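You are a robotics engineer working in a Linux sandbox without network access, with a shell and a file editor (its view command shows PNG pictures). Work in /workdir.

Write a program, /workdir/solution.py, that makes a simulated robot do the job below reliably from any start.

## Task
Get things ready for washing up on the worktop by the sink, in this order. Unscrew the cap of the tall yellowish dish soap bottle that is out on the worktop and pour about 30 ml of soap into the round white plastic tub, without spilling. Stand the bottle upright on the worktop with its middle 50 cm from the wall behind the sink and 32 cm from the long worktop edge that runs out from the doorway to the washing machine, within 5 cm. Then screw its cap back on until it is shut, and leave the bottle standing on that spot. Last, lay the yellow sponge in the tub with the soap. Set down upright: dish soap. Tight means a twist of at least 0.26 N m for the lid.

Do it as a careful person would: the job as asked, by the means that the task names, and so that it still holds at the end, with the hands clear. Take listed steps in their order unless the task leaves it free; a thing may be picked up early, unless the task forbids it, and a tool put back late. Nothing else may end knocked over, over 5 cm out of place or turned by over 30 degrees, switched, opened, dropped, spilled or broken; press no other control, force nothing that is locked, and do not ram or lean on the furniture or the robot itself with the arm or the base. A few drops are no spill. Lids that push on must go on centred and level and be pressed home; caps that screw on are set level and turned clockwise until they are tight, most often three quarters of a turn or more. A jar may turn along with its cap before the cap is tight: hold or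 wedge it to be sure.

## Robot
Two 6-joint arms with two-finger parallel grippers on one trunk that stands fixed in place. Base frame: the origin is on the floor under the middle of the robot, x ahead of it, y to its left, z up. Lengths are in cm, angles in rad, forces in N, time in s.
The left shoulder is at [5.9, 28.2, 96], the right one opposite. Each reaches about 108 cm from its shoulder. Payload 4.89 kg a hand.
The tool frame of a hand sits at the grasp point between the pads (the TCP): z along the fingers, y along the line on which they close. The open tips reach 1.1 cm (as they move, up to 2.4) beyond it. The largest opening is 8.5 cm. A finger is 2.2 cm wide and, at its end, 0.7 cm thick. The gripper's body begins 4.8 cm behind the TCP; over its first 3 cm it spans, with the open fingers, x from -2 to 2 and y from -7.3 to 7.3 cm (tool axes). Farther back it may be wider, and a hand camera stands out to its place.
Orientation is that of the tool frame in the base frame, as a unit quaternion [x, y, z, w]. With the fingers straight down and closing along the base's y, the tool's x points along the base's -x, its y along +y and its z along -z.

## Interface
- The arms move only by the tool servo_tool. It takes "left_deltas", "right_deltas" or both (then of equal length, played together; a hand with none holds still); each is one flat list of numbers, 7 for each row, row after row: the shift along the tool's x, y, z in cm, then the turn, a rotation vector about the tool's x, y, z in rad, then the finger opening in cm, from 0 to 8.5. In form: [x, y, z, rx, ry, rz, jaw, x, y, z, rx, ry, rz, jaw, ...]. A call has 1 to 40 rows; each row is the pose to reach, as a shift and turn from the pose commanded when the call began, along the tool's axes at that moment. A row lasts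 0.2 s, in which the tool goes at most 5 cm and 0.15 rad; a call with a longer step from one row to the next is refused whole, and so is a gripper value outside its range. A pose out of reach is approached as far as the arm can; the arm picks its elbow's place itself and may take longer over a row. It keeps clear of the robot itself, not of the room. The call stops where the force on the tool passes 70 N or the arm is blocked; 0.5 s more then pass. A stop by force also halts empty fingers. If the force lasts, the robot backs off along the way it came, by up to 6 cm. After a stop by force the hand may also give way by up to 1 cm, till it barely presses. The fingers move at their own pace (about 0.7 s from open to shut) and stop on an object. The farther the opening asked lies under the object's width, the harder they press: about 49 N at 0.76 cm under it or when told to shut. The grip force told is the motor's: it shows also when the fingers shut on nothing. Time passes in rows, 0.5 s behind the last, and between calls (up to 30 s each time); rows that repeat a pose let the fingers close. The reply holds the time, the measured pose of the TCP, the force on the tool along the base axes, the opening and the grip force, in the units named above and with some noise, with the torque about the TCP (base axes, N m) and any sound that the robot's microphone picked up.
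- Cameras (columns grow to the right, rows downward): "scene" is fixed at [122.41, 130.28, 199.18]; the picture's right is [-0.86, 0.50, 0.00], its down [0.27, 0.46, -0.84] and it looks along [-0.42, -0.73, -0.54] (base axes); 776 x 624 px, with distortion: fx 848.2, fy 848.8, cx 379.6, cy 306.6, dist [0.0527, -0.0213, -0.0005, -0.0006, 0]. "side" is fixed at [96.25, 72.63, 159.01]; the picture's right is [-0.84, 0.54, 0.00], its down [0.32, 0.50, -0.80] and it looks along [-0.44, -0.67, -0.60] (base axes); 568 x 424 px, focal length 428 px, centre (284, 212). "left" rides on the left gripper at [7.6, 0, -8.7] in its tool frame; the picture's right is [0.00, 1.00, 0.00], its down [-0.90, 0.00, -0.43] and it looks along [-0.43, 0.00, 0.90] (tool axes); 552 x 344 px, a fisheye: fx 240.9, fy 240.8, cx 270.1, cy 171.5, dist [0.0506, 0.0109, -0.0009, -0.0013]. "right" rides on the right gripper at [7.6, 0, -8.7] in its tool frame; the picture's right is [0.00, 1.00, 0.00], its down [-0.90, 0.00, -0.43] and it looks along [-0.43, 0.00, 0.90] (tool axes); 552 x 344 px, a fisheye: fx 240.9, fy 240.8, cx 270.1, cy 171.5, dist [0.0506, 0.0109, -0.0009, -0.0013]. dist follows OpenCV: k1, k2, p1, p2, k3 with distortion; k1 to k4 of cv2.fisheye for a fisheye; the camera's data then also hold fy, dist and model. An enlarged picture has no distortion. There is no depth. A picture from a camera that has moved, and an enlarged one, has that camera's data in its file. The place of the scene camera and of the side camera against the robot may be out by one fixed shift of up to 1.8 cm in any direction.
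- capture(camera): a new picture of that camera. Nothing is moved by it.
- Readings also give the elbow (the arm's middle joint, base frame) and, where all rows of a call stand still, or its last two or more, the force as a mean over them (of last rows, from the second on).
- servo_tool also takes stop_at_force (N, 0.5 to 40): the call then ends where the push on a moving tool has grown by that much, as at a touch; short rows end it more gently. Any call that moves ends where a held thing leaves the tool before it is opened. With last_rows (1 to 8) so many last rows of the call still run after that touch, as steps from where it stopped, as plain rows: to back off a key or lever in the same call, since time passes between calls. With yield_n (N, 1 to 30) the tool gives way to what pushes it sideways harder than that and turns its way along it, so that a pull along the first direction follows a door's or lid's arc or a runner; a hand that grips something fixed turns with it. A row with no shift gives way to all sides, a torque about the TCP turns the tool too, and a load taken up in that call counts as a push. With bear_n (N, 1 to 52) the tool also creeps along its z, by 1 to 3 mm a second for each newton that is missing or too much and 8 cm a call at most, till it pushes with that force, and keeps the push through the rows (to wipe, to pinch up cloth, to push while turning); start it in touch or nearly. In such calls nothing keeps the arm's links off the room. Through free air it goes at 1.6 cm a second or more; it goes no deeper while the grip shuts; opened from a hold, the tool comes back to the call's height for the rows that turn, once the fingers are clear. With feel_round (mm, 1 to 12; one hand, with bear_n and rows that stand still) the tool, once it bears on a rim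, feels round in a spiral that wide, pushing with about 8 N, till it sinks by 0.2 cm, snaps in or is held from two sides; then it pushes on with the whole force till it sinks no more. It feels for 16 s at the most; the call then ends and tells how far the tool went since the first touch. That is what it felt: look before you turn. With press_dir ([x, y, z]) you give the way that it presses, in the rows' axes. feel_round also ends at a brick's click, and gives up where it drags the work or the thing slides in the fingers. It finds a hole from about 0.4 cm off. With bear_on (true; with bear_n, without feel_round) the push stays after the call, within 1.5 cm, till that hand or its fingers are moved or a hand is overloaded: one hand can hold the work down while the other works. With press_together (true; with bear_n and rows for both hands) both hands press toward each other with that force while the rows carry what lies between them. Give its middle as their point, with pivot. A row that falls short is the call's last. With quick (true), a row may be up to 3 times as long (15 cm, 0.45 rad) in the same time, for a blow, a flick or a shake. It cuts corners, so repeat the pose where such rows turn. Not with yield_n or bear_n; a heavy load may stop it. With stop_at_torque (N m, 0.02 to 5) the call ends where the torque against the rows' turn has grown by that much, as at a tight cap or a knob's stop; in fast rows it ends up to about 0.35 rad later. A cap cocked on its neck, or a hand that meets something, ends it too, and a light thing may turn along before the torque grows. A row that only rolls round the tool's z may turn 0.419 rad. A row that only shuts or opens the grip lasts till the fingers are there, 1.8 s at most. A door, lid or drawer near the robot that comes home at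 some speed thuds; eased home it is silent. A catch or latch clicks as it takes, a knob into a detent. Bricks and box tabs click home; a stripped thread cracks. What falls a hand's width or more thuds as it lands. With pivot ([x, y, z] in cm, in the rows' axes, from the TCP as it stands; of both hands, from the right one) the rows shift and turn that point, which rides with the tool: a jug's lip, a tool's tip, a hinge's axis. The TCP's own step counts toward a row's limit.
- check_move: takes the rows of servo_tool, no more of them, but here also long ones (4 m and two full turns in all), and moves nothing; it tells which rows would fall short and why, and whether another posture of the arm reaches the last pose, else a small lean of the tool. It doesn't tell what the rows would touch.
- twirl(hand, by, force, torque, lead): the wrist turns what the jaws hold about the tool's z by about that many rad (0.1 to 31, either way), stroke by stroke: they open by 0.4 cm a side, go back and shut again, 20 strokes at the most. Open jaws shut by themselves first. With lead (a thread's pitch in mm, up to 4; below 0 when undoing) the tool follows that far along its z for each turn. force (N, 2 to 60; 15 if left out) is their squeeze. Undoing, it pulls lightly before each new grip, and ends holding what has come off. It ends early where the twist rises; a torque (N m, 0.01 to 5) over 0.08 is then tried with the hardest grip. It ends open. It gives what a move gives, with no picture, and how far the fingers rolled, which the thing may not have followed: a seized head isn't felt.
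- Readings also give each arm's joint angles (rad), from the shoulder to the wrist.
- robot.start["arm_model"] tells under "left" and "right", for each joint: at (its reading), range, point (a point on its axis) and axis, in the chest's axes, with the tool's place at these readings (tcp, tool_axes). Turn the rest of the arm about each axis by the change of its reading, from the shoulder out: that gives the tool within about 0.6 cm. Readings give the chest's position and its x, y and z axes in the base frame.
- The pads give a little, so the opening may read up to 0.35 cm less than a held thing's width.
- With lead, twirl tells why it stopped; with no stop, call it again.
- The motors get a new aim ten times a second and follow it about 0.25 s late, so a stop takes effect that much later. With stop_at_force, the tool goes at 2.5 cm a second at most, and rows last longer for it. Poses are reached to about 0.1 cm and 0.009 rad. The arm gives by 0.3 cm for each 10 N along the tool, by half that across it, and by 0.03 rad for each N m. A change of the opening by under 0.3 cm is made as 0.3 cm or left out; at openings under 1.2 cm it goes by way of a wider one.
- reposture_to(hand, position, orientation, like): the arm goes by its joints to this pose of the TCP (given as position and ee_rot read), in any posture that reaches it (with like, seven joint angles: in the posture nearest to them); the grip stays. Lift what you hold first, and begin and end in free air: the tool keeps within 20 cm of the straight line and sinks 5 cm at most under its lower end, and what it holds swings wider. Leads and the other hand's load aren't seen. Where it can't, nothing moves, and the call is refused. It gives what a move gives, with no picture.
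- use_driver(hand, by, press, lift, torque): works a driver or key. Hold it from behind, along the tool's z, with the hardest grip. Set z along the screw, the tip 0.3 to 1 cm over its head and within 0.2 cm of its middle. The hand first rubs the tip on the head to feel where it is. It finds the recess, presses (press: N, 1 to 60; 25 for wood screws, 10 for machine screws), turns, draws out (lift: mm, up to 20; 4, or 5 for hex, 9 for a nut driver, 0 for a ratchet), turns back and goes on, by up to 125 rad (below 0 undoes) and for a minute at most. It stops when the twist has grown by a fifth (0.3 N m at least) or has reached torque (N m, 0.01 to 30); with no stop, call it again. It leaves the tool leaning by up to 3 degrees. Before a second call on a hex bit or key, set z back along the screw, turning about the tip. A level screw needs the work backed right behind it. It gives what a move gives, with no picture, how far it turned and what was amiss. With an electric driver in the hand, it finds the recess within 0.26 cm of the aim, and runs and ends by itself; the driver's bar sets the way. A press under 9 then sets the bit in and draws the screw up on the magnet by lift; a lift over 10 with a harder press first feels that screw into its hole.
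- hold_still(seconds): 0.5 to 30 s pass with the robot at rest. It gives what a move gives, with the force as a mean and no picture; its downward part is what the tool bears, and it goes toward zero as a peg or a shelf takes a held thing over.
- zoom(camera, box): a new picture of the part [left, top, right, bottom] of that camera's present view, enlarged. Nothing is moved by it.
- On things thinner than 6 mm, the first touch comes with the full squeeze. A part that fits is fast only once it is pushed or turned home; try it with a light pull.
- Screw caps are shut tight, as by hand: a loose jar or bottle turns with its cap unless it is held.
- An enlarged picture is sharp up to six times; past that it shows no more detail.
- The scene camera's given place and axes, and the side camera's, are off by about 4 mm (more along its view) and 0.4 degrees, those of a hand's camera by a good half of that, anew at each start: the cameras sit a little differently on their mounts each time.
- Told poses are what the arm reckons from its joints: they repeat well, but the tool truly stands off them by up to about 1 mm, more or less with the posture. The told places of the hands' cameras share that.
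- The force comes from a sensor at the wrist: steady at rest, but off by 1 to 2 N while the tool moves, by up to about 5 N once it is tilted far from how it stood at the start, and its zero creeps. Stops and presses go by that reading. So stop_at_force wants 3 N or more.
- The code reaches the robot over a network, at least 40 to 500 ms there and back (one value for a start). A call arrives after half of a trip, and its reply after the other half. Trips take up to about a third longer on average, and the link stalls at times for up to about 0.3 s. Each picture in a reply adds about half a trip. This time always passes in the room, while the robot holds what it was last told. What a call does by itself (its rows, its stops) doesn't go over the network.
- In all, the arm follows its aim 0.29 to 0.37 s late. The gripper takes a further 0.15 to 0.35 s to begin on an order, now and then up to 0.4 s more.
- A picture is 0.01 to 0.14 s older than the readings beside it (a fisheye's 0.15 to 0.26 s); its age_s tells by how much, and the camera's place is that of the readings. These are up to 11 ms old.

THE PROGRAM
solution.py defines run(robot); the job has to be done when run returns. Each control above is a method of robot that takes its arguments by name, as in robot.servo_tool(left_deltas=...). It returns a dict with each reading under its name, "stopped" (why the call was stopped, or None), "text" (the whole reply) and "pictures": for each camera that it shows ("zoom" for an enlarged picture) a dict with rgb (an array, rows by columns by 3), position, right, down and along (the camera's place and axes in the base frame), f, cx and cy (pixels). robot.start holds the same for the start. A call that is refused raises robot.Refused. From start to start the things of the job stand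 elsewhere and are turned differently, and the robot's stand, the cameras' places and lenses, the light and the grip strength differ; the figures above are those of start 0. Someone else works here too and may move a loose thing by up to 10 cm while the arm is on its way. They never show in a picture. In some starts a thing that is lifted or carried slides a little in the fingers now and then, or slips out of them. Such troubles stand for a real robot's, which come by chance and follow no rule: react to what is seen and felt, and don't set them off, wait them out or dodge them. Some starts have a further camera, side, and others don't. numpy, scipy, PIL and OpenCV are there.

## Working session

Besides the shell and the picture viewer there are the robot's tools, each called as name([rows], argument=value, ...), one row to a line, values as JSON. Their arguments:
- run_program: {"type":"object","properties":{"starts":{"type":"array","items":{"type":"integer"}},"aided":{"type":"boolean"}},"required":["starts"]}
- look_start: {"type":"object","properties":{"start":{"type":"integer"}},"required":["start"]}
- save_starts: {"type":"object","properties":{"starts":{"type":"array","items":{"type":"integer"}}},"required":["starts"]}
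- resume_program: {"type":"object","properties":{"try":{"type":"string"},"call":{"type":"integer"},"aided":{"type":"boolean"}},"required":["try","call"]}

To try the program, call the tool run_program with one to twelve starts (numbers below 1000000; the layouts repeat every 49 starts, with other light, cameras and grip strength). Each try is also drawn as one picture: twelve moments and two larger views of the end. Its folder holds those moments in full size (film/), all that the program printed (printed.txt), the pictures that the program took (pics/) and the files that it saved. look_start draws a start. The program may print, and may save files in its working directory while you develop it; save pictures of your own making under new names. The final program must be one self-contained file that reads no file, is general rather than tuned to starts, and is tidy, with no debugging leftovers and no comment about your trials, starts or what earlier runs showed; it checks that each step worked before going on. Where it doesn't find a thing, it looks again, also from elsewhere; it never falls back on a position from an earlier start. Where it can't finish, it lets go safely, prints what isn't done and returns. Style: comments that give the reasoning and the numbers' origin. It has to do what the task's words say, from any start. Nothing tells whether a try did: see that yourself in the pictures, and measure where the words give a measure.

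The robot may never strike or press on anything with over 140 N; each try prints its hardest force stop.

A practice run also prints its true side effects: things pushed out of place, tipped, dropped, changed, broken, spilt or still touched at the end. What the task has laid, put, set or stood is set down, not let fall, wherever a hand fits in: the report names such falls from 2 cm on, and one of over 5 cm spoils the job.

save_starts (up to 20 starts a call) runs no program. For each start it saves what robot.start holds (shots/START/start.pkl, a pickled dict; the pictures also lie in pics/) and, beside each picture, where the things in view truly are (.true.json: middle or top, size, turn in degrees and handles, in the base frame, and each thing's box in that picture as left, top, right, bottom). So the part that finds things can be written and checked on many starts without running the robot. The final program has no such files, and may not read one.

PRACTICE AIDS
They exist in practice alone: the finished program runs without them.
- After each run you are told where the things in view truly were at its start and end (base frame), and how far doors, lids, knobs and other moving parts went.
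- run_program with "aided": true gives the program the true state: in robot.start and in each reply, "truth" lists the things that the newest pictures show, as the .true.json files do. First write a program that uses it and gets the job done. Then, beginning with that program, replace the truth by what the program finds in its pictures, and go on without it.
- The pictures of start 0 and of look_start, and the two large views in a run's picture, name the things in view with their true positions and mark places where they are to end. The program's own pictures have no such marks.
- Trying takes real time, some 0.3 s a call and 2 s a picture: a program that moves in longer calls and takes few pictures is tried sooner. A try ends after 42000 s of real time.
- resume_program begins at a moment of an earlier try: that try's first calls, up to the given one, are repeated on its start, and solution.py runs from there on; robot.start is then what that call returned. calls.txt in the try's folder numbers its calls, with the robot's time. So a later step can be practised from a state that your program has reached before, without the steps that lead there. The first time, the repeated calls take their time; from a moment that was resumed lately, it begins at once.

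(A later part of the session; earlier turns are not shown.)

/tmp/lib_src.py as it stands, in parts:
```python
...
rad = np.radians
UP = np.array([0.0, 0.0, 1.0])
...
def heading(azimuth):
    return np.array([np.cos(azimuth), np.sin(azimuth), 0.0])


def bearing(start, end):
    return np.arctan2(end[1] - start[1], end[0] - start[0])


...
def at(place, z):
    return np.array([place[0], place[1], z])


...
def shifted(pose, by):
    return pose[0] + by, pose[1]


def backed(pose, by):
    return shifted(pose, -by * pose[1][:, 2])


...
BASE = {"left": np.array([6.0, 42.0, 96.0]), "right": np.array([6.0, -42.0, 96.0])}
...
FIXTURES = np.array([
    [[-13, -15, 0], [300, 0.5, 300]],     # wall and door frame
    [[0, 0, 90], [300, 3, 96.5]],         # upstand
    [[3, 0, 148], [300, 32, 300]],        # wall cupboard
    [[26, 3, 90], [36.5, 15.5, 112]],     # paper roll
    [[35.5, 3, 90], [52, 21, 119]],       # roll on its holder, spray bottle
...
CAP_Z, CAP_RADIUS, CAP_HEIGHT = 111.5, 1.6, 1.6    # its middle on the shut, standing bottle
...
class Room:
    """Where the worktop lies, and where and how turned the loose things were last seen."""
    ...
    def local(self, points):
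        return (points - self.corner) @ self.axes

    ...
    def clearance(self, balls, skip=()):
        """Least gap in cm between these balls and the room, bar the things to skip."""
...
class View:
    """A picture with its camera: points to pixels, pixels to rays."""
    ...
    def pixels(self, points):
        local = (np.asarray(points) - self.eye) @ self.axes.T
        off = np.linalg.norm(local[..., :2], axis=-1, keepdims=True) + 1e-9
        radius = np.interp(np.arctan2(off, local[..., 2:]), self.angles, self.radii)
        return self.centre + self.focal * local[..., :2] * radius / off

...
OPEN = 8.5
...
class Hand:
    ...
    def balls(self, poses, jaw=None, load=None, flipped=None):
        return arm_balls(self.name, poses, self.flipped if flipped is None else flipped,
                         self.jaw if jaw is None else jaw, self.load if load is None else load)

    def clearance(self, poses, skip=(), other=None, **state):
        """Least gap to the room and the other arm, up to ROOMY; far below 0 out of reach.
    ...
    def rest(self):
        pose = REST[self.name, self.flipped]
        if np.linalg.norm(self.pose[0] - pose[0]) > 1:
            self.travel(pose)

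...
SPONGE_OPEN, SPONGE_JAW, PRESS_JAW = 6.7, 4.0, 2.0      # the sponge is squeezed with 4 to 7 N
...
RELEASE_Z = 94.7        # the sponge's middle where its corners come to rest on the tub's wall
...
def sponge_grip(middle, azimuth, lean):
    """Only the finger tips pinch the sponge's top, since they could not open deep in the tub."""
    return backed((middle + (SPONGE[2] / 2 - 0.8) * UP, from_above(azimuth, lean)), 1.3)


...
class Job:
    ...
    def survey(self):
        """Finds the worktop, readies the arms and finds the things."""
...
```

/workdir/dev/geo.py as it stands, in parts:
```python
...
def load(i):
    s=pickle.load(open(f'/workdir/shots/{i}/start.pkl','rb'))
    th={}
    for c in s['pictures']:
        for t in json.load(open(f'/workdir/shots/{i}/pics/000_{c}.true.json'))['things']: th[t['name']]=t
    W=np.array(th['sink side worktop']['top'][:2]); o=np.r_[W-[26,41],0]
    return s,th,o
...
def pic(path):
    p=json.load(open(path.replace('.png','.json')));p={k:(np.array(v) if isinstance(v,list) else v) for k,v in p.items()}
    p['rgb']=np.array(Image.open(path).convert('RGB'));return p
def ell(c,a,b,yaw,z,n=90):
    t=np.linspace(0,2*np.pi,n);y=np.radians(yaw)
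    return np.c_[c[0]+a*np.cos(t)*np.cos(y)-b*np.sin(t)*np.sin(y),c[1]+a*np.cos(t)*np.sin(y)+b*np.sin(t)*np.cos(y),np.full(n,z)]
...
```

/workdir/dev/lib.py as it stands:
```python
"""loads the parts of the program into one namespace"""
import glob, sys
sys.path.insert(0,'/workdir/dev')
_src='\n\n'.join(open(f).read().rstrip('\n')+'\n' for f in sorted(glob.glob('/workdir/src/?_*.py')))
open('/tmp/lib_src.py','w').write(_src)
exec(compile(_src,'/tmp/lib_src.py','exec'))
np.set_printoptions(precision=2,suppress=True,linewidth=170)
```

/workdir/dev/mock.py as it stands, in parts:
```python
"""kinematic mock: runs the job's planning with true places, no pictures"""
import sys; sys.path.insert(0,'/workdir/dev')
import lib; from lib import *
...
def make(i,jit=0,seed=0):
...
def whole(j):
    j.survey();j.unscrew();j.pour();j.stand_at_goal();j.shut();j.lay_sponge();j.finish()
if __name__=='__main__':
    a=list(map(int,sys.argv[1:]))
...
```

```bash
cd /workdir; cat src/h_pour.py; cat dev/h_log.py dev/h_all.py dev/make.py
```

```text
    # ------------------------------------------------------------ pouring

    def bottle_pose(self):
        tcp, tool = self.right.pose
        return tcp + tool @ self.held[0], tool @ self.held[1]

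    def holding(self, ring, axes):
        """The right hand's pose that puts the bottle's ring there and its axes so."""
        tool = axes @ self.held[1].T
        return ring - tool @ self.held[0], tool

    def see_bottle(self):
        """Looks how the upright bottle sits in the right hand, in which it may have slid."""
        right = self.right
        for radius in (2.3, 4.5, 2.3, 2.3):     # the wider look finds a ring that has moved far
            ring = self.bottle_pose()[0]
            view = right.look(rings(ring, [(-radius, radius), (radius / 2, radius)]))
            found = find_round(view, RING, ring)
            if found:
                (seen, neck), (tcp, tool) = found, right.pose
                # The pads keep the body's long axis in line with the fingers.
                axes = neck @ turn(UP, bearing([0, 0], tool[:, 2]))
                self.held = (seen - tcp) @ tool, tool.T @ axes
                if np.linalg.norm(seen - ring) < 1:
                    return
        raise Trouble("the bottle's neck is not in sight")

    def gauge(self, expected=0):
        """How many ml the upright bottle lacks, counted from its ring; 0 if it can't be read.

        A good reading is true to 3 ml, but ripples or a ring fitted askew put it 8 ml out. So
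        it has to agree with what is expected, or with a look against another background.
        """
        readings = []
        for by in rad([0, 12, -24]):
            pose = turned(self.right.aim, self.right.aim[0], turn(UP, by))
            if by and self.right.clearance([pose]) > 0:
                self.right.move(pose)
            self.call("hold_still", seconds=1)       # for the soap to settle
            self.see_bottle()
            ring, axes = self.bottle_pose()
            view = self.right.look(rings(ring + 3 * axes[:, 0], [(-8, 1.3), (-16, 1.3)]))
            depth = find_soap(view, ring, axes[:, 2])
            if depth:
                empty = depth * ML_PER_CM
                if any(abs(empty - other) < 3 for other in (expected, *readings)):
                    return empty
                readings.append(empty)
        return np.median(readings) if readings else 0

    def lift_bottle(self):
        """Takes the bottle up, if it stands, drawing it in so that the arm keeps its reach."""
        self.left.rest()
        if self.room.things.pop("bottle", None) is not None:
            self.right.shift(1.5 * UP, step=0.8)
            inward = shifted(backed(self.right.aim, 4), 2 * UP)
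            if self.right.clearance([inward]) > 0.5:
                self.right.move(inward, step=1.5)

    def recover_bottle(self):
        """Takes hold anew of the bottle that has slipped out, if it has come to stand."""
        right = self.right
        self.room.things["bottle"] = at(self.bottle_pose()[0], CAP_Z)
        right.grip(OPEN)
        for by in (12, 8, 5):       # it may stand between the fingers, so these go straight back
            if right.clearance([backed(right.aim, by)], ["bottle"]) > 0:
                right.move(backed(right.aim, by), step=1.5)
                break
        right.rest()
        self.hold_bottle()

    def tipped(self, target, azimuth, tilt):
        """The pose with the bottle beside a target in the tub, tipped toward it about the fingers.

        The bottle's foot stays 1.3 cm higher than the rim, wherever the tub may be. Pouring,
        the mouth is 4 cm over the rim and 1 cm short of the target, for the stream's arc.
        """
        tilt = rad(tilt)
        axes = turn(heading(azimuth), tilt) @ turn(UP, azimuth)
        z = TUB_RIM_Z + max(6.5, 1.3 + (GRIP_Z - WORKTOP) * np.cos(tilt) + BODY[1] * np.sin(tilt))
        grip = at(target, z) + 10.7 * heading(azimuth + np.pi / 2)
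        return self.holding(grip + (RING_Z - GRIP_Z) * axes[:, 2], axes)

    def peeping(self, target, azimuth):
        """Poses from upright to 60 degrees, at which no soap runs yet. The hand is drawn back,
        which keeps it in reach and gives its camera a view of the tub."""
        return [self.tipped(target - 5 * heading(azimuth), azimuth, tilt)
                for tilt in (0, 3, *range(9, 58, 8), 60)]

    def plan_pour(self):
        """The target in the tub, its middle if that is in easy reach, and the hand's azimuth."""
        tub = self.room.things["tub"]
        toward = bearing(BASE["right"], tub)
        options = []
        for short in (0, 2):
            for off in rad(np.arange(-60, 61, 4)):
                aim = tub - short * heading(toward), toward + off
                poses = [self.tipped(*aim, tilt) for tilt in (60, 75, 90, POUR_TILT + 4)]
                options.append((self.right.clearance(poses + self.peeping(*aim)[::3], ["tub"]),
                                abs(off) + 0.6 * short, aim))
        return best_of(options, "pour")

    def dip(self, aim, rows):
        """Pours for so many rows of 0.2 s, if the tub is in its place; tells whether it was."""
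        right, things = self.right, self.room.things
        way, tub = self.peeping(*aim), things["tub"]
        right.move(way[0])
        stopped = right.play(way)
        seen = not stopped and self.note("tub", right.look())
        in_place = seen and apart(things["tub"], tub) < 1.5
        if in_place:
            things["tub"] = tub         # the look from above was the better one
            self.poured += FLOW * (rows + LEAD_ROWS)
            tilts = [63, *np.linspace(68, POUR_TILT, 6)]
            tilts += [POUR_TILT] * rows + tilts[-2::-1] + [60, 60]
            stopped = right.play(line(way[-1], self.tipped(*aim, 60), step=2)
                                 + [self.tipped(*aim, tilt) for tilt in tilts])
        right.play(line(right.aim, way[-1], step=2) + way[::-1])
        if stopped:
            raise Trouble(f"the pouring was stopped: {stopped}")
        if not seen:
            self.search("tub")
        return in_place

    def pour(self):
        """Pours in short dips, and reads between them how far the soap has sunk in all.

        A reading counts only as far as the neck can have let that much through.
        """
        empty_at_first = 0
        for _ in range(2 * TRIES):
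            try:
                self.lift_bottle()
                aim = self.plan_pour()
                self.right.travel(self.peeping(*aim)[0], step=2)
                if not (empty_at_first or self.poured):
                    empty_at_first = self.gauge()
                before = self.poured
                rows = max(1, round(min(DOSE - before, 0.6 * DOSE) / FLOW - LEAD_ROWS))
                if self.dip(aim, rows):
                    empty = self.gauge(expected=empty_at_first + self.poured)
                    if empty and empty_at_first:
                        least = before + 0.4 * (self.poured - before)
                        self.poured = np.clip(empty - empty_at_first, least, self.poured + 1)
            except BottleSlipped:
                self.recover_bottle()
            if self.poured > DOSE - 2.8:        # the shortest dip would overshoot by more
                return
        raise Trouble(f"only {self.poured:.0f} ml were poured")

    # ------------------------------------------------------------ standing the bottle

    def plan_stand(self, places):
        """The best of the (place, cost) pairs for standing the bottle, and the hand's azimuth."""
        options = []
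        for place, cost in places:
            beside = self.room.clearance(np.r_[at(place, 95), BODY[0]])
            for off in rad(np.arange(-40, 21, 10)):
                azimuth = bearing(BASE["right"], place) + off
                options.append((min(2 * beside, self.station_clearance(place, azimuth)),
                                cost + 0.5 * abs(off + rad(10)), (place, azimuth)))
        return best_of(options, "stand the bottle")

    def set_down(self, place, azimuth):
        """Lowers the held bottle there; tells whether it met the worktop and nothing else."""
        def over(height):
            return self.holding(at(place, RING_Z + height), turn(UP, azimuth))

        right = self.right
        right.travel(over(3), step=2)
        self.see_bottle()
        right.move(over(2.5))
        if right.lower(3.5) and abs(self.bottle_pose()[0][2] - RING_Z) < 1:
            return True
        right.move(over(3))
        return False

    def stand_bottle(self, places):
        """Stands the held bottle on one of the places, lets go of it and takes hold of it anew."""
        right, room = self.right, self.room
        for _ in range(TRIES):
            try:
                self.lift_bottle()
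                place, azimuth = self.plan_stand(places)
                if self.set_down(place, azimuth):
                    break
                self.search(*room.things)       # something has come to lie there
            except BottleSlipped:
                self.recover_bottle()
        else:
            raise Trouble("the bottle could not be stood down")
        room.things["bottle"] = at(place, CAP_Z)
        right.release(OPEN)
        right.move(body_grip(place, azimuth))
        if not self.grip_bottle(place, azimuth):
            raise Trouble("the bottle does not stand between the fingers")

    def bottle_places(self):
        return [self.room.place(u, v) for u in (10, 18, 26) for v in range(36, 86, 8)]

    def goal_places(self):
        """The goal itself, else up to 3 cm beside it, which leaves 2 cm for errors; with costs."""
        goal = self.room.goal
        places = [goal, *rings(goal, [(0, 1.5), (0, 3)], 8)]
        return [(place, apart(place, goal)) for place in places]

    def stand_at_goal(self):
        self.stand_bottle(self.goal_places())
# ======== dev only ========
import pickle, time
np.set_printoptions(precision=2,suppress=True,linewidth=200)
TR={};LOG=open('log.txt','w')
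def log(*a): print(*a,file=LOG,flush=True)
def say(*a): print(*a);log(*a)
class Proxy:
    def __init__(s,robot):
        s.r=robot;s.start=robot.start;s.Refused=robot.Refused;s.n=0;s.t=0;s.views=[];s.see(robot.start,'start',{})
    def see(s,r,name,k):
        s.t=r.get('time',s.t)
        for t in r.get('truth',[]):
            o=TR.get(t['name']);TR[t['name']]=t
            if o and t['name'] in('food tub','sponge','dish soap','lid') and 'centre' in t and np.linalg.norm(np.array(t['centre'])-o['centre'])>.6: log(f'   ~{t["name"]} now',t['centre'],t.get('yaw'),t.get('tilt'))
        if r.get('pictures') and name!='start':
            s.views.append((s.n,name,{k:TR[k] for k in('food tub','sponge','dish soap','lid') if k in TR}))
        if name in('capture','zoom','start'): return
        ex=[l for l in r['text'].split('\n') if l and not l.startswith(('left_','right_','chest','time','left joints','right joints'))]
        log(f'   #{s.n} {s.t:.1f}',*[f"|{h[0]} {r[h+'_position']} F{r[h+'_force']} T{r[h+'_torque']} w{r[h+'_gripper_width']} g{r[h+'_grip_force']}" for h in('left','right') if h+'_deltas' in k or name!='servo_tool' or r.get('stopped')],[e[:260] for e in ex] or '')
    def __getattr__(s,name):
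        def f(**k):
            r=getattr(s.r,name)(**k);s.n+=1;s.see(r,name,k);return r
        return f
NAMES={'bottle':'dish soap','tub':'food tub','sponge':'sponge','cap':'lid'}
_note=Job.note
def note(s,name,view):
    ok=_note(s,name,view);t=TR.get(NAMES[name])
    log(f'   #{s.robot.n} note',name,*(('err',s.room.things[name]-t['centre']) if t and ok else ()),*((s.room.things[name],np.round(s.room.turns[name],2)) if ok else ['NOT FOUND']));return ok
Job.note=note
def wrapf(name):
    f=globals()[name]
    def g(*a,**k):
        r=f(*a,**k);log('     ',name,'->',*((r[0],np.degrees(r[1][:2,2]).round(1)) if name=='find_round' and r else [r]));return r
    globals()[name]=g
wrapf('find_round');wrapf('find_held_sponge');wrapf('find_soap')
def wrapm(cls,name):
    f=getattr(cls,name)
    def g(s,*a,**k):
        try: r=f(s,*a,**k)
        except Trouble as e: log(f'#{s.robot.n} {s.robot.t:.0f}s {name} !!',e);raise
        log(f'#{s.robot.n} {s.robot.t:.0f}s {name} ->',r);return r
    setattr(cls,name,g)
for n in vars(Job).copy():
    if n not in 'call note confirm spot station_clearance cap_room suits_cap bottle_pose holding tipped peeping plan_cap_grip plan_sponge sponge_room tub_options passing goal_places bottle_places __init__'.split() and callable(getattr(Job,n)): wrapm(Job,n)
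def lid():
    l=TR.get('lid',{});b=TR.get('dish soap',{});log('   lid',l.get('centre'),l.get('yaw'),l.get('tilt'),'bottle',b.get('centre'),b.get('yaw'),b.get('tilt'))
def finish(p): pickle.dump(p.views,open('views.pkl','wb'))
_run=run
def run(robot):
    P=Proxy(robot)
    try: _run(P);lid()
    finally: finish(P)
"""python3 dev/make.py [hookfile]: joins src parts to solution.py; with a hook file, a dev build"""
import glob, sys
s='\n\n'.join(open(f).read().rstrip('\n')+'\n' for f in sorted(glob.glob('/workdir/src/?_*.py')))
for h in sys.argv[1:]: s+='\n\n'+open(h).read()
open('/workdir/solution.py','w').write(s)
```

```bash
cd /workdir; cat > dev/mc49.py <<'E'
"""mock on the real layouts with noisy perception: mc49.py seeds [layouts...]"""
import sys; sys.path.insert(0,'/workdir/dev')
from mock import *
from multiprocessing import Pool
def one(a):
    i,seed=a
    rng=np.random.default_rng(1000*seed+i);m,j=make(i);room=Room(m.o+[*rng.normal(0,.3,2),0],rng.normal(0,.004))
    lib.find_corner=lambda v:(room.corner,room.angle)
    def note(name,view):
        j.room.things[name]=m.true[name]+[*rng.normal(0,.2,2),0]
        j.room.turns[name]=m.turns[name]+(rng.normal(0,.06) if name=='bottle' else rng.normal(0,.03) if name=='sponge' else 0);return True
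    j.note=note;j.confirm=lambda n,h:note(n,None)
    carry=j.carry_by_cap
    def c(*a): carry(*a);m.true['bottle']=m.true['bottle']+[*rng.normal(0,.25,2),0];m.turns['bottle']+=rng.normal(0,.05)
    j.carry_by_cap=c;t0=time.time();used=[]
    put=j.put_sponge
    def p(hand,*a): used.append(hand.name[0]);put(hand,*a);m.true['tub']=m.true['tub']+[*rng.normal(0,.4,2),0]
    j.put_sponge=p
    try: whole(j);e=''
    except Exception as x: e=repr(x)+str([f.name for f in traceback.extract_tb(x.__traceback__)][2:])
    return i,seed,''.join(used),m.carries,round(m.gap,1),m.where,round(time.time()-t0,1),e
if __name__=='__main__':
    n=int(sys.argv[1]);L=list(map(int,sys.argv[2:])) or range(49)
    R=Pool(2).map(one,[(i,s) for i in L for s in range(n)],1)
    print('fails',sum(bool(r[-1]) for r in R),'of',len(R))
    for i in L:
        rr=[r for r in R if r[0]==i];print(i,'hands',''.join(r[2] or '-' for r in rr),'carries',[r[3] for r in rr],'gap',min(r[4] for r in rr))
    for r in R:
        if r[-1] or r[4]<-.5: print(*r)
E
export OMP_NUM_THREADS=1; time python3 dev/mc49.py 12 42 11 20 23 45 40 48 10
```

```text
fails 4 of 96
42 hands rrrrrlrrr-rr carries [1, 1, 1, 1, 1, 1, 1, 1, 1, 1, 1, 1] gap -0.0
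11 hands llllllllllll carries [1, 1, 1, 1, 1, 1, 1, 1, 1, 1, 1, 1] gap -0.0
20 hands llllllllllll carries [1, 1, 1, 1, 1, 1, 1, 1, 1, 1, 1, 1] gap -0.0
23 hands rrrrrrrrrrrr carries [1, 1, 1, 1, 1, 1, 1, 1, 1, 1, 1, 1] gap -0.9
45 hands lrlrllllrlll carries [1, 1, 1, 1, 1, 1, 1, 1, 1, 1, 1, 1] gap -0.0
40 hands rrlrrrrrrr-r carries [1, 1, 1, 1, 1, 1, 1, 1, 1, 1, 1, 1] gap -0.0
48 hands rlllllllllll carries [0, 0, 0, 0, 0, 0, 0, 0, 0, 0, 0, 0] gap -0.0
10 hands llllllllllll carries [1, 1, 1, 1, 1, 1, 1, 1, 1, 1, 1, 1] gap -0.0
42 5 l 1 -0.0 ['lay_sponge', 'pick_sponge'] 9.3 Trouble('there is no room to reach into the tub')['lay_sponge', 'settle_sponge', 'hover_over_tub', 'hover', 'grip', 'plan', 'best_of']
42 9  1 1.4 ['lay_sponge', 'pick_sponge', 'hover', 'travel'] 7.3 Trouble('there is no room to move the sponge')['lay_sponge', 'pick_sponge', 'plan_sponge', 'best_of']
23 3 r 1 -0.7 ['lay_sponge', 'settle_sponge'] 10.1 
23 6 r 1 -0.9 ['lay_sponge', 'settle_sponge', 'lower'] 9.1 
23 11 r 1 -0.6 ['lay_sponge', 'settle_sponge', 'lower'] 9.6 
40 10  1 5.1 ['shut', 'seat_cap', 'travel'] 3.7 AssertionError('reach')['shut', 'let_go', 'move', 'play', 'call', 'servo_tool']
48 6 l 0 -0.0 ['lay_sponge', 'pick_sponge'] 3.2 Trouble('the left hand has no clear way')['lay_sponge', 'p', 'put_sponge', 'hover_over_tub', 'hover', 'travel']
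real	5m51.576s
user	11m29.292s
sys	0m0.954s
```

```bash
cd /workdir; cat > dev/t_limit.py <<'E'
import sys; sys.path.insert(0,'/workdir/dev')
from mock import *
NB=['upper']*8+['elbow']*3+['fore']*10+['k1']*4+['k2']*3+['hand']*4+['body','kn','kn','fi','fi','tip','tip','cam']
def why(j,h,poses,skip,jaw):
    b,ok=h.balls(poses,jaw=jaw,load=(),flipped=False)
    if not ok.all(): return 'reach '+''.join('.X'[not k] for k in ok)
    best=(9,)
    for pi,bb in enumerate(b):
        loc=j.room.local(bb[:,:3])[:,None];out=np.maximum(FIXTURES[:,0]-loc,loc-FIXTURES[:,1]).clip(0);d=np.linalg.norm(out,axis=2)-bb[:,3:]
        k,f=np.unravel_index(d.argmin(),d.shape)
        if d.min()<best[0]: best=(round(d.min(),1),'pose',pi,NB[k],'fix',int(f),loc[k,0].round(1))
    return round(h.clearance(poses,skip,jaw=jaw,load=(),flipped=False),1),*best
for i in map(int,sys.argv[1:]):
    m,j=make(i);j.survey();room=j.room;room.things['bottle']=at(room.goal,CAP_Z);j.right.rest();j.left.rest()
    print('== layout',i,m.o,room.local(room.things['tub']))
    for h in(j.left,j.right):
        for lean in rad([30,40,50,60]):
            for az in rad([90,-90]):
                g=sponge_grip(room.things['sponge'],az,lean);r=why(j,h,[g,backed(g,6),shifted(g,6*UP)],['sponge'],OPEN)
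                if not isinstance(r,str): print(h.name,'take',round(np.degrees(lean)),round(np.degrees(az)),r)
            t=room.things['tub'];b=bearing(BASE[h.name],t);rs=[]
            for az in b+rad(np.arange(-90,91,5)):
                g=sponge_grip(at(t,RELEASE_Z),az,lean)
                r=why(j,h,[g,backed(g,6),shifted(g,6*UP),shifted(g,9*UP),shifted(g,5*UP+3*heading(b))],['tub'],SPONGE_OPEN);rs.append((round(np.degrees(az)),r))
            ok=[k for k,(a,r) in enumerate(rs) if not isinstance(r,str)]
            if ok:
                k=max(ok,key=lambda k:rs[k][1][0])
                for a,r in rs[max(k-2,0):k+3]: print('   ',h.name,'tub',round(np.degrees(lean)),a,r)
E
python3 dev/t_limit.py 42; python3 - <<'E'
import json,glob
t=json.load(open('/workdir/shots/42/pics/000_scene.true.json'))
import sys; sys.path.insert(0,'/workdir/dev'); import geo,numpy as np
s,th,o=geo.load(42)
for n,x in th.items(): print(n,{k:(np.round(np.array(v)-o,1).tolist() if k in('centre','top') else v) for k,v in x.items() if k not in('name','box')})
print(s['arm_model']['left'])
E
```

```text
== layout 42 [ 43. -40.   0.] [42.4 29.3 97. ]
left take 30 -90 (np.float64(1.7), np.float64(1.7), 'pose', 2, 'kn', 'fix', 3, array([ 21.9,  15.3, 106.6]))
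    left tub 30 -14 (np.float64(-3.2), np.float64(0.8), 'pose', 4, 'kn', 'fix', 4, array([ 40.2,  24.2, 107.3]))
    left tub 30 -9 (np.float64(-2.6), np.float64(0.4), 'pose', 4, 'kn', 'fix', 4, array([ 40.5,  23.8, 107.3]))
    left tub 30 -4 (np.float64(-1.9), np.float64(0.0), 'pose', 4, 'kn', 'fix', 4, array([ 40.8,  23.4, 107.3]))
    left tub 30 1 reach ....X
    left tub 30 6 reach ....X
left take 40 -90 (np.float64(1.8), np.float64(1.8), 'pose', 2, 'fi', 'fix', 3, array([ 22.5,  14.3, 103.3]))
    left tub 40 -14 (np.float64(-2.2), np.float64(1.0), 'pose', 4, 'kn', 'fix', 4, array([ 39.1,  24.4, 106.5]))
    left tub 40 -9 (np.float64(-1.3), np.float64(0.5), 'pose', 4, 'kn', 'fix', 4, array([ 39.4,  23.9, 106.5]))
    left tub 40 -4 (np.float64(-0.2), np.float64(0.1), 'pose', 4, 'kn', 'fix', 4, array([ 39.7,  23.5, 106.5]))
    left tub 40 1 (np.float64(-0.4), np.float64(-0.4), 'pose', 4, 'kn', 'fix', 4, array([ 40.1,  23. , 106.5]))
    left tub 40 6 (np.float64(-0.8), np.float64(-0.8), 'pose', 4, 'kn', 'fix', 4, array([ 40.5,  22.6, 106.5]))
left take 50 -90 (np.float64(1.8), np.float64(1.8), 'pose', 2, 'fi', 'fix', 3, array([ 22.5,  14.8, 102.8]))
    left tub 50 -14 (np.float64(-1.2), np.float64(1.2), 'pose', 4, 'fi', 'fix', 4, array([ 40.6,  23.9, 103.5]))
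    left tub 50 -9 (np.float64(-0.2), np.float64(0.7), 'pose', 4, 'kn', 'fix', 4, array([ 38.5,  24.1, 105.6]))
    left tub 50 -4 (np.float64(0.1), np.float64(0.1), 'pose', 4, 'kn', 'fix', 4, array([ 38.8,  23.5, 105.6]))
    left tub 50 1 (np.float64(-0.4), np.float64(-0.4), 'pose', 4, 'kn', 'fix', 4, array([ 39.2,  23. , 105.6]))
    left tub 50 6 (np.float64(-0.9), np.float64(-0.9), 'pose', 4, 'kn', 'fix', 4, array([ 39.6,  22.5, 105.6]))
left take 60 -90 (np.float64(-0.2), np.float64(1.8), 'pose', 2, 'fi', 'fix', 3, array([ 22.5,  15.2, 102.2]))
    left tub 60 -14 (np.float64(-1.5), np.float64(1.3), 'pose', 4, 'fi', 'fix', 4, array([ 40.2,  24. , 102.8]))
    left tub 60 -9 (np.float64(-0.5), np.float64(0.8), 'pose', 4, 'kn', 'fix', 4, array([ 37.7,  24.2, 104.5]))
    left tub 60 -4 (np.float64(0.2), np.float64(0.2), 'pose', 4, 'kn', 'fix', 4, array([ 38.1,  23.6, 104.5]))
    left tub 60 1 (np.float64(-0.4), np.float64(-0.4), 'pose', 4, 'kn', 'fix', 4, array([ 38.4,  23. , 104.5]))
    left tub 60 6 (np.float64(-0.9), np.float64(-0.9), 'pose', 4, 'kn', 'fix', 4, array([ 38.9,  22.5, 104.5]))
right take 30 90 (np.float64(-5.0), np.float64(-5.0), 'pose', 0, 'k1', 'fix', 0, array([  4.2, -12. , 117.4]))
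right take 30 -90 (np.float64(-1.5), np.float64(-1.5), 'pose', 2, 'fore', 'fix', 0, array([-13.6,   3.4, 132.3]))
    right tub 30 -43 (np.float64(-0.2), np.float64(-0.2), 'pose', 4, 'k1', 'fix', 4, array([ 31.5,  23.3, 120.3]))
    right tub 30 -38 (np.float64(0.0), np.float64(0.0), 'pose', 4, 'k1', 'fix', 4, array([ 30.8,  22.5, 119.9]))
    right tub 30 -33 (np.float64(0.5), np.float64(0.5), 'pose', 4, 'k1', 'fix', 4, array([ 30.1,  21.7, 119.5]))
    right tub 30 -28 (np.float64(-0.3), np.float64(-0.3), 'pose', 0, 'k1', 'fix', 3, array([ 26.7,  19.7, 114.1]))
    right tub 30 -23 (np.float64(-1.2), np.float64(-1.2), 'pose', 0, 'k1', 'fix', 3, array([ 26.2,  18.8, 113.8]))
right take 40 90 (np.float64(-5.0), np.float64(-5.0), 'pose', 0, 'k1', 'fix', 0, array([  3.7, -14.8, 116. ]))
right take 40 -90 (np.float64(-0.1), np.float64(-0.1), 'pose', 0, 'fore', 'fix', 0, array([-14. ,   4.8, 130.9]))
    right tub 40 -53 (np.float64(0.9), np.float64(2.4), 'pose', 4, 'k1', 'fix', 4, array([ 31.7,  27.4, 118.3]))
    right tub 40 -48 (np.float64(1.9), np.float64(2.4), 'pose', 4, 'k1', 'fix', 4, array([ 30.6,  26.6, 117.6]))
    right tub 40 -43 (np.float64(2.5), np.float64(2.5), 'pose', 4, 'k1', 'fix', 4, array([ 29.7,  25.7, 117. ]))
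    right tub 40 -38 (np.float64(2.0), np.float64(2.0), 'pose', 3, 'elbow', 'fix', 0, array([ -9.8,   9. , 126.7]))
    right tub 40 -33 (np.float64(1.5), np.float64(1.5), 'pose', 3, 'elbow', 'fix', 0, array([-10.5,   8.5, 127.5]))
right take 50 90 (np.float64(-5.0), np.float64(-5.0), 'pose', 0, 'k1', 'fix', 0, array([  5.2, -13.1, 114.3]))
right take 50 -90 (np.float64(0.7), np.float64(0.7), 'pose', 0, 'elbow', 'fix', 0, array([-19.2,   4.2, 134.1]))
    right tub 50 -43 (np.float64(1.1), np.float64(3.8), 'pose', 3, 'elbow', 'fix', 0, array([ -9.2,  10.8, 125.5]))
    right tub 50 -38 (np.float64(2.3), np.float64(3.1), 'pose', 3, 'elbow', 'fix', 0, array([ -9.9,  10.1, 126.4]))
    right tub 50 -33 (np.float64(2.5), np.float64(2.5), 'pose', 3, 'elbow', 'fix', 0, array([-10.6,   9.5, 127.2]))
    right tub 50 -28 (np.float64(1.8), np.float64(1.8), 'pose', 3, 'elbow', 'fix', 0, array([-11.1,   8.8, 127.9]))
    right tub 50 -23 (np.float64(1.2), np.float64(1.2), 'pose', 3, 'elbow', 'fix', 0, array([-11.7,   8.2, 128.6]))
right take 60 90 (np.float64(-5.0), np.float64(-5.0), 'pose', 0, 'k1', 'fix', 0, array([  7.6, -11.4, 112.4]))
right take 60 -90 (np.float64(-0.2), np.float64(0.2), 'pose', 0, 'elbow', 'fix', 0, array([-17. ,   5.8, 132.7]))
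    right tub 60 -38 (np.float64(0.1), np.float64(4.5), 'pose', 3, 'elbow', 'fix', 0, array([ -9.2,  11.5, 125.2]))
    right tub 60 -33 (np.float64(2.0), np.float64(3.8), 'pose', 3, 'elbow', 'fix', 0, array([ -9.7,  10.8, 126. ]))
    right tub 60 -28 (np.float64(3.1), np.float64(3.1), 'pose', 3, 'elbow', 'fix', 0, array([-10.2,  10.1, 126.7]))
    right tub 60 -23 (np.float64(2.4), np.float64(2.4), 'pose', 3, 'elbow', 'fix', 0, array([-10.7,   9.4, 127.4]))
    right tub 60 -18 (np.float64(1.6), np.float64(1.6), 'pose', 3, 'elbow', 'fix', 0, array([-11.1,   8.6, 128. ]))
dish soap {'centre': [24.2, 69.9, 101.0], 'size': [7.2, 4.3, 22.0], 'yaw': -80.0, 'tilt': 0, 'foot_top_z': [90.0, 112.0]}
food tub {'centre': [42.4, 29.3, 93.5], 'size': [12.0, 11.4, 7.0], 'yaw': 15.0, 'tilt': 0, 'foot_top_z': [90.0, 97.0]}
sink side worktop {'top': [26.0, 41.0, 90.0], 'size': [44.0, 34.0], 'yaw': 180.0}
sponge {'centre': [17.0, 11.5, 93.0], 'corners': [[57.1, -33.2, 93.8], [62.9, -33.2, 92.2], [62.8, -23.7, 93.8], [57.0, -23.8, 93.8]], 'top_z': 94.9}
lid {'centre': [24.2, 69.9, 111.5], 'size': [3.2, 3.2, 1.6], 'yaw': -80.0, 'tilt': 0, 'foot_top_z': [110.7, 112.3]}
cleaning cloth {'centre': [15.5, 13.1, 90.7], 'corners': [[66.9, -36.3, 90.3], [68.4, -15.7, 90.4], [55.3, -15.6, 90.8], [49.2, -35.5, 91.4]], 'top_z': 92.5, 'own_corners': [[68.4, -15.7, 90.4], [66.1, -21.3, 90.8], [56.7, -37.4, 90.2], [66.9, -36.3, 90.3]], 'lies_open': 0.6}
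{'at': [0.09948, -0.22777, 0.0, 1.35246, 1.12417, 1.57115, 0.09913], 'range': [[-2.96706, 2.96706], [-1.65806, 1.95477], [0.0, 0.0], [0.03491, 2.86234], [-1.15192, 4.76475], [-2.96706, 2.96706], [-3.05433, 3.05433]], 'point': [[6.0, 42.0, 0.0], [4.63, 28.27, 0.0], [4.63, 28.27, 0.0], [-3.62, 42.26, 41.4], [31.57, 38.75, 58.32], [30.31, 26.11, 58.32], [40.25, 25.12, 48.31]], 'axis': [[0.0, 0.0, -1.0], [0.0993, 0.9951, 0.0], [0.0, 0.0, 0.0], [0.0993, 0.9951, 0.0], [-0.0993, -0.9951, 0.0], [0.9951, -0.0993, -0.0004], [0.0004, -0.0005, 1.0]], 'slides': [False, False, False, False, False, False, False], 'tcp': [40.25, 25.13, 34.11], 'tool_axes': [[-1.0, 0.0002, 0.0004], [0.0002, 1.0, 0.0005], [-0.0004, 0.0005, -1.0]]}
```

```bash
cd /workdir; cat > dev/t_rolls.py <<'E'
import sys; sys.path.insert(0,'/workdir/dev')
import lib; from lib import *
import geo, glob
from PIL import Image
def boxlines(b):
    lo,hi=b;c=np.array([[x,y,z] for x in(lo[0],hi[0]) for y in(lo[1],hi[1]) for z in(lo[2],hi[2])])
    return [np.linspace(c[a],c[k],20) for a in range(8) for k in range(a) if bin(a^k).count('1')==1]
def tile(p,o,cyl,size=620):
    v=View(p);pts=np.vstack(boxlines([[24,0,90],[56,24,121]]))+o;px=v.pixels(pts);lo=px.min(0).clip(0);hi=np.minimum(px.max(0),v.size)
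    mid=(lo+hi)/2;half=(hi-lo).max()/2;s=size/2/half
    M=np.array([[s,0,size/2-s*mid[0]],[0,s,size/2-s*mid[1]]]);im=cv2.warpAffine(p['rgb'],M,(size,size),flags=cv2.INTER_CUBIC)
    def dr(P,col): cv2.polylines(im,[np.round(((v.pixels(P+o)-mid)*s+size/2)*16).astype(np.int32)],False,col,1,cv2.LINE_AA,4)
    if not cyl:
        for b in FIXTURES[3:5]:
            for l in boxlines(b): dr(l,(255,0,0))
    for (u,w,r,zs),col in zip(cyl,[(255,0,0),(0,160,255),(0,200,0),(255,0,255),(255,128,0)]):
        for z in zs: dr(geo.ell([u,w],r,r,0,z),col)
    return im
if __name__=='__main__':
    cyl=eval(sys.argv[1]) if len(sys.argv)>1 else []
    T=[]
    for i,c in ((0,'side'),(0,'scene'),(42,'right'),(23,'right'),(24,'right')):
        s,th,o=geo.load(i)
        if c in s['pictures']: T.append(tile(s['pictures'][c],o,cyl))
    s,th,o=geo.load(42);T.append(tile(geo.pic('/workdir/runs/045_start42/pics/184_left.png'),o,cyl))
    while len(T)%3: T.append(0*T[0])
    Image.fromarray(np.vstack([np.hstack(T[k:k+3]) for k in range(0,len(T),3)])).save('/tmp/rolls.png')
E
python3 dev/t_rolls.py; ls runs/045_start42/pics | grep left | grep png | tr '\n' ' '
```

```text
000_left.png 009_left.png 167_left.png 172_left.png 184_left.png 
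```

View /tmp/rolls.png

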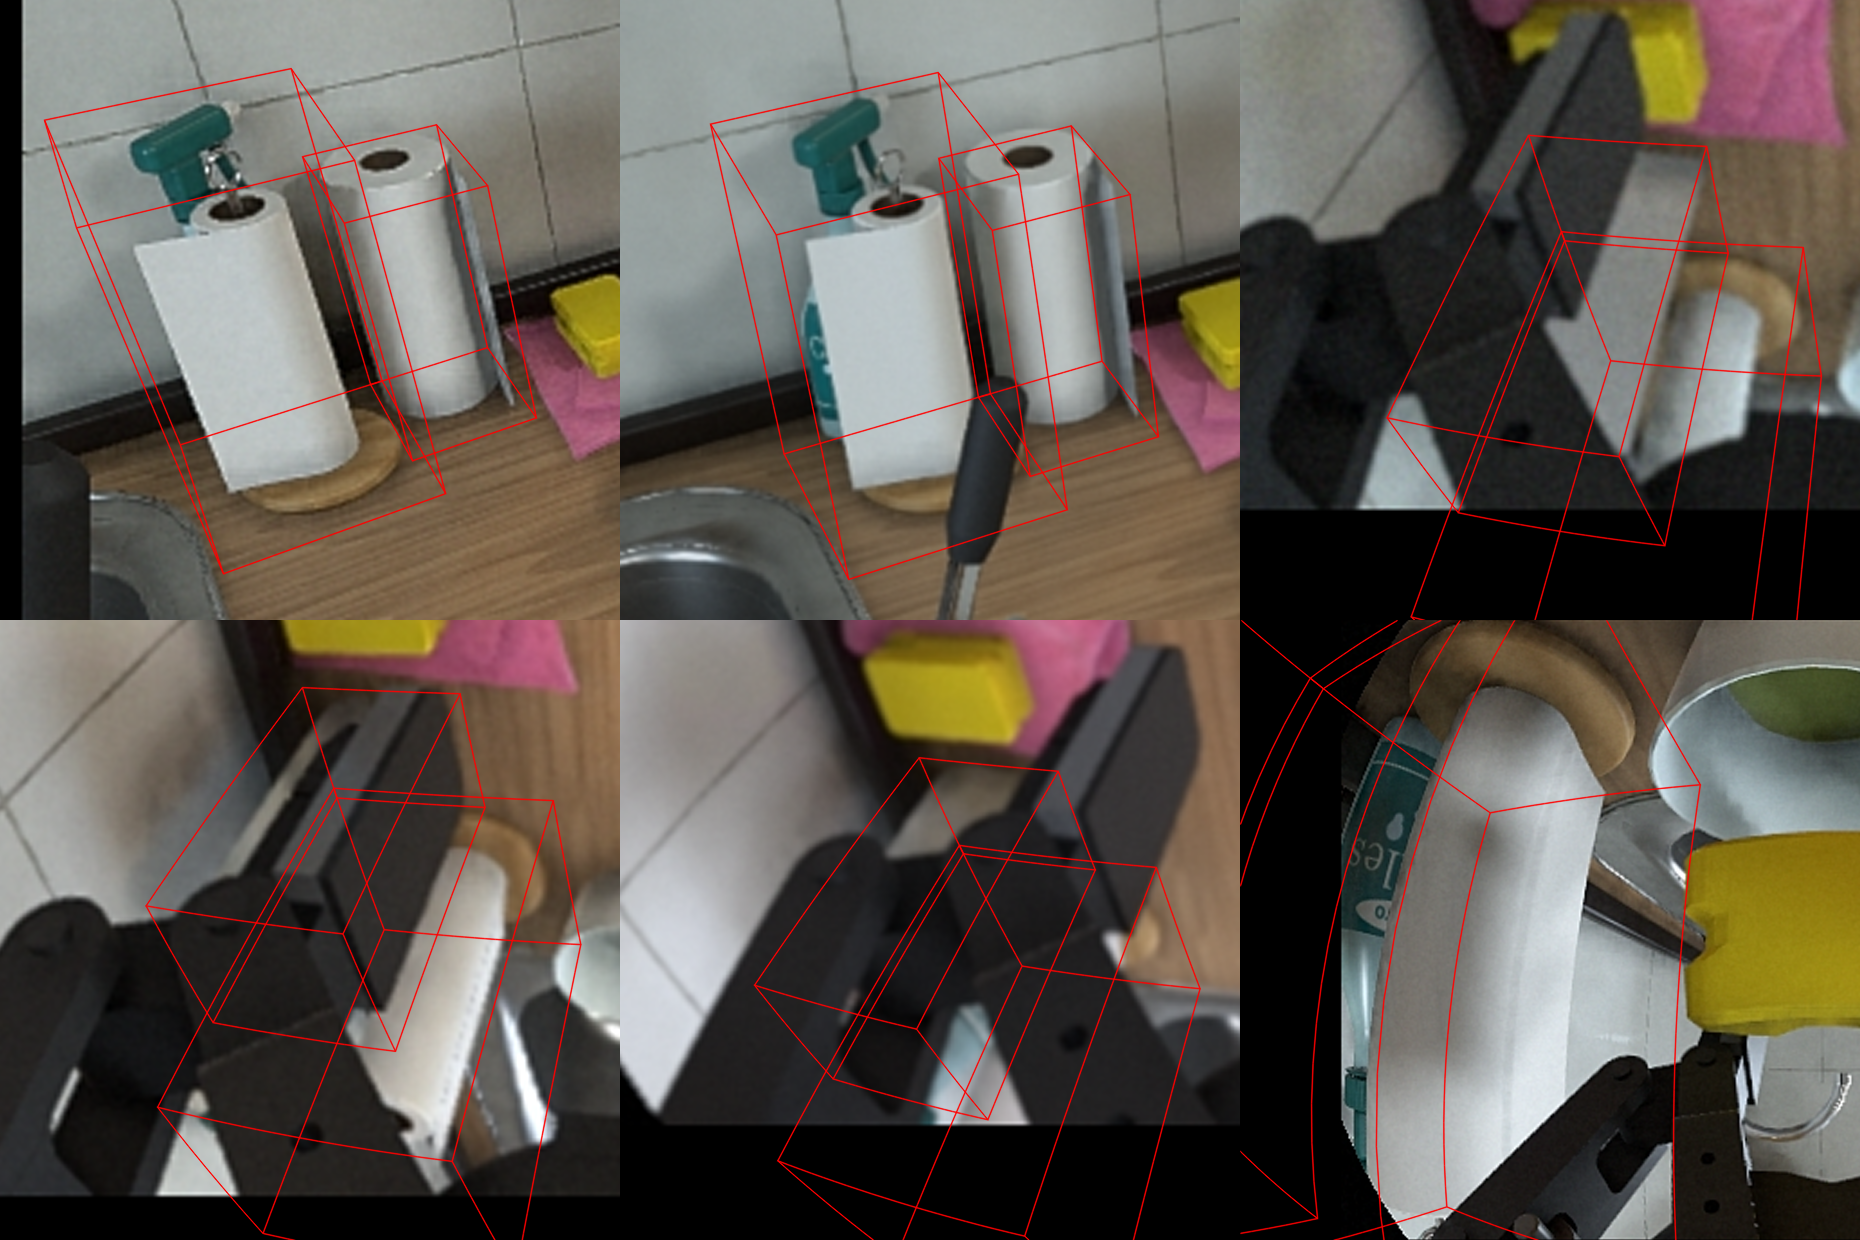

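```bash
cd /workdir; cat > /tmp/tri.py <<'E'
import sys; sys.path.insert(0,'/workdir/dev')
from t_rolls import *
T=[]
for r,f in (('045_start42','009_left'),('045_start42','167_left'),('045_start42','184_left'),('045_start45',None),('045_start44',None),('045_start48',None)):
    i=int(r.split('start')[1]);s,th,o=geo.load(i%49)
    f=f or sorted(glob.glob(f'/workdir/runs/{r}/pics/*_left.png'))[-3].split('/')[-1][:-4]
    T.append(tile(geo.pic(f'/workdir/runs/{r}/pics/{f}.png'),o,eval(sys.argv[1])))
Image.fromarray(np.vstack([np.hstack(T[k:k+3]) for k in range(0,len(T),3)])).save('/tmp/rolls2.png')
E
C="[(42.3,14.3,3.1,(92,100,107,114)),(42.3,14.3,5.8,(90,91.5)),(49.5,17.5,.3,tuple(range(92,115,2))),(31.3,9,4.3,(90,101,112))]"; python3 /tmp/tri.py "$C"; python3 dev/t_rolls.py "$C"
```

```text
(no output)
```

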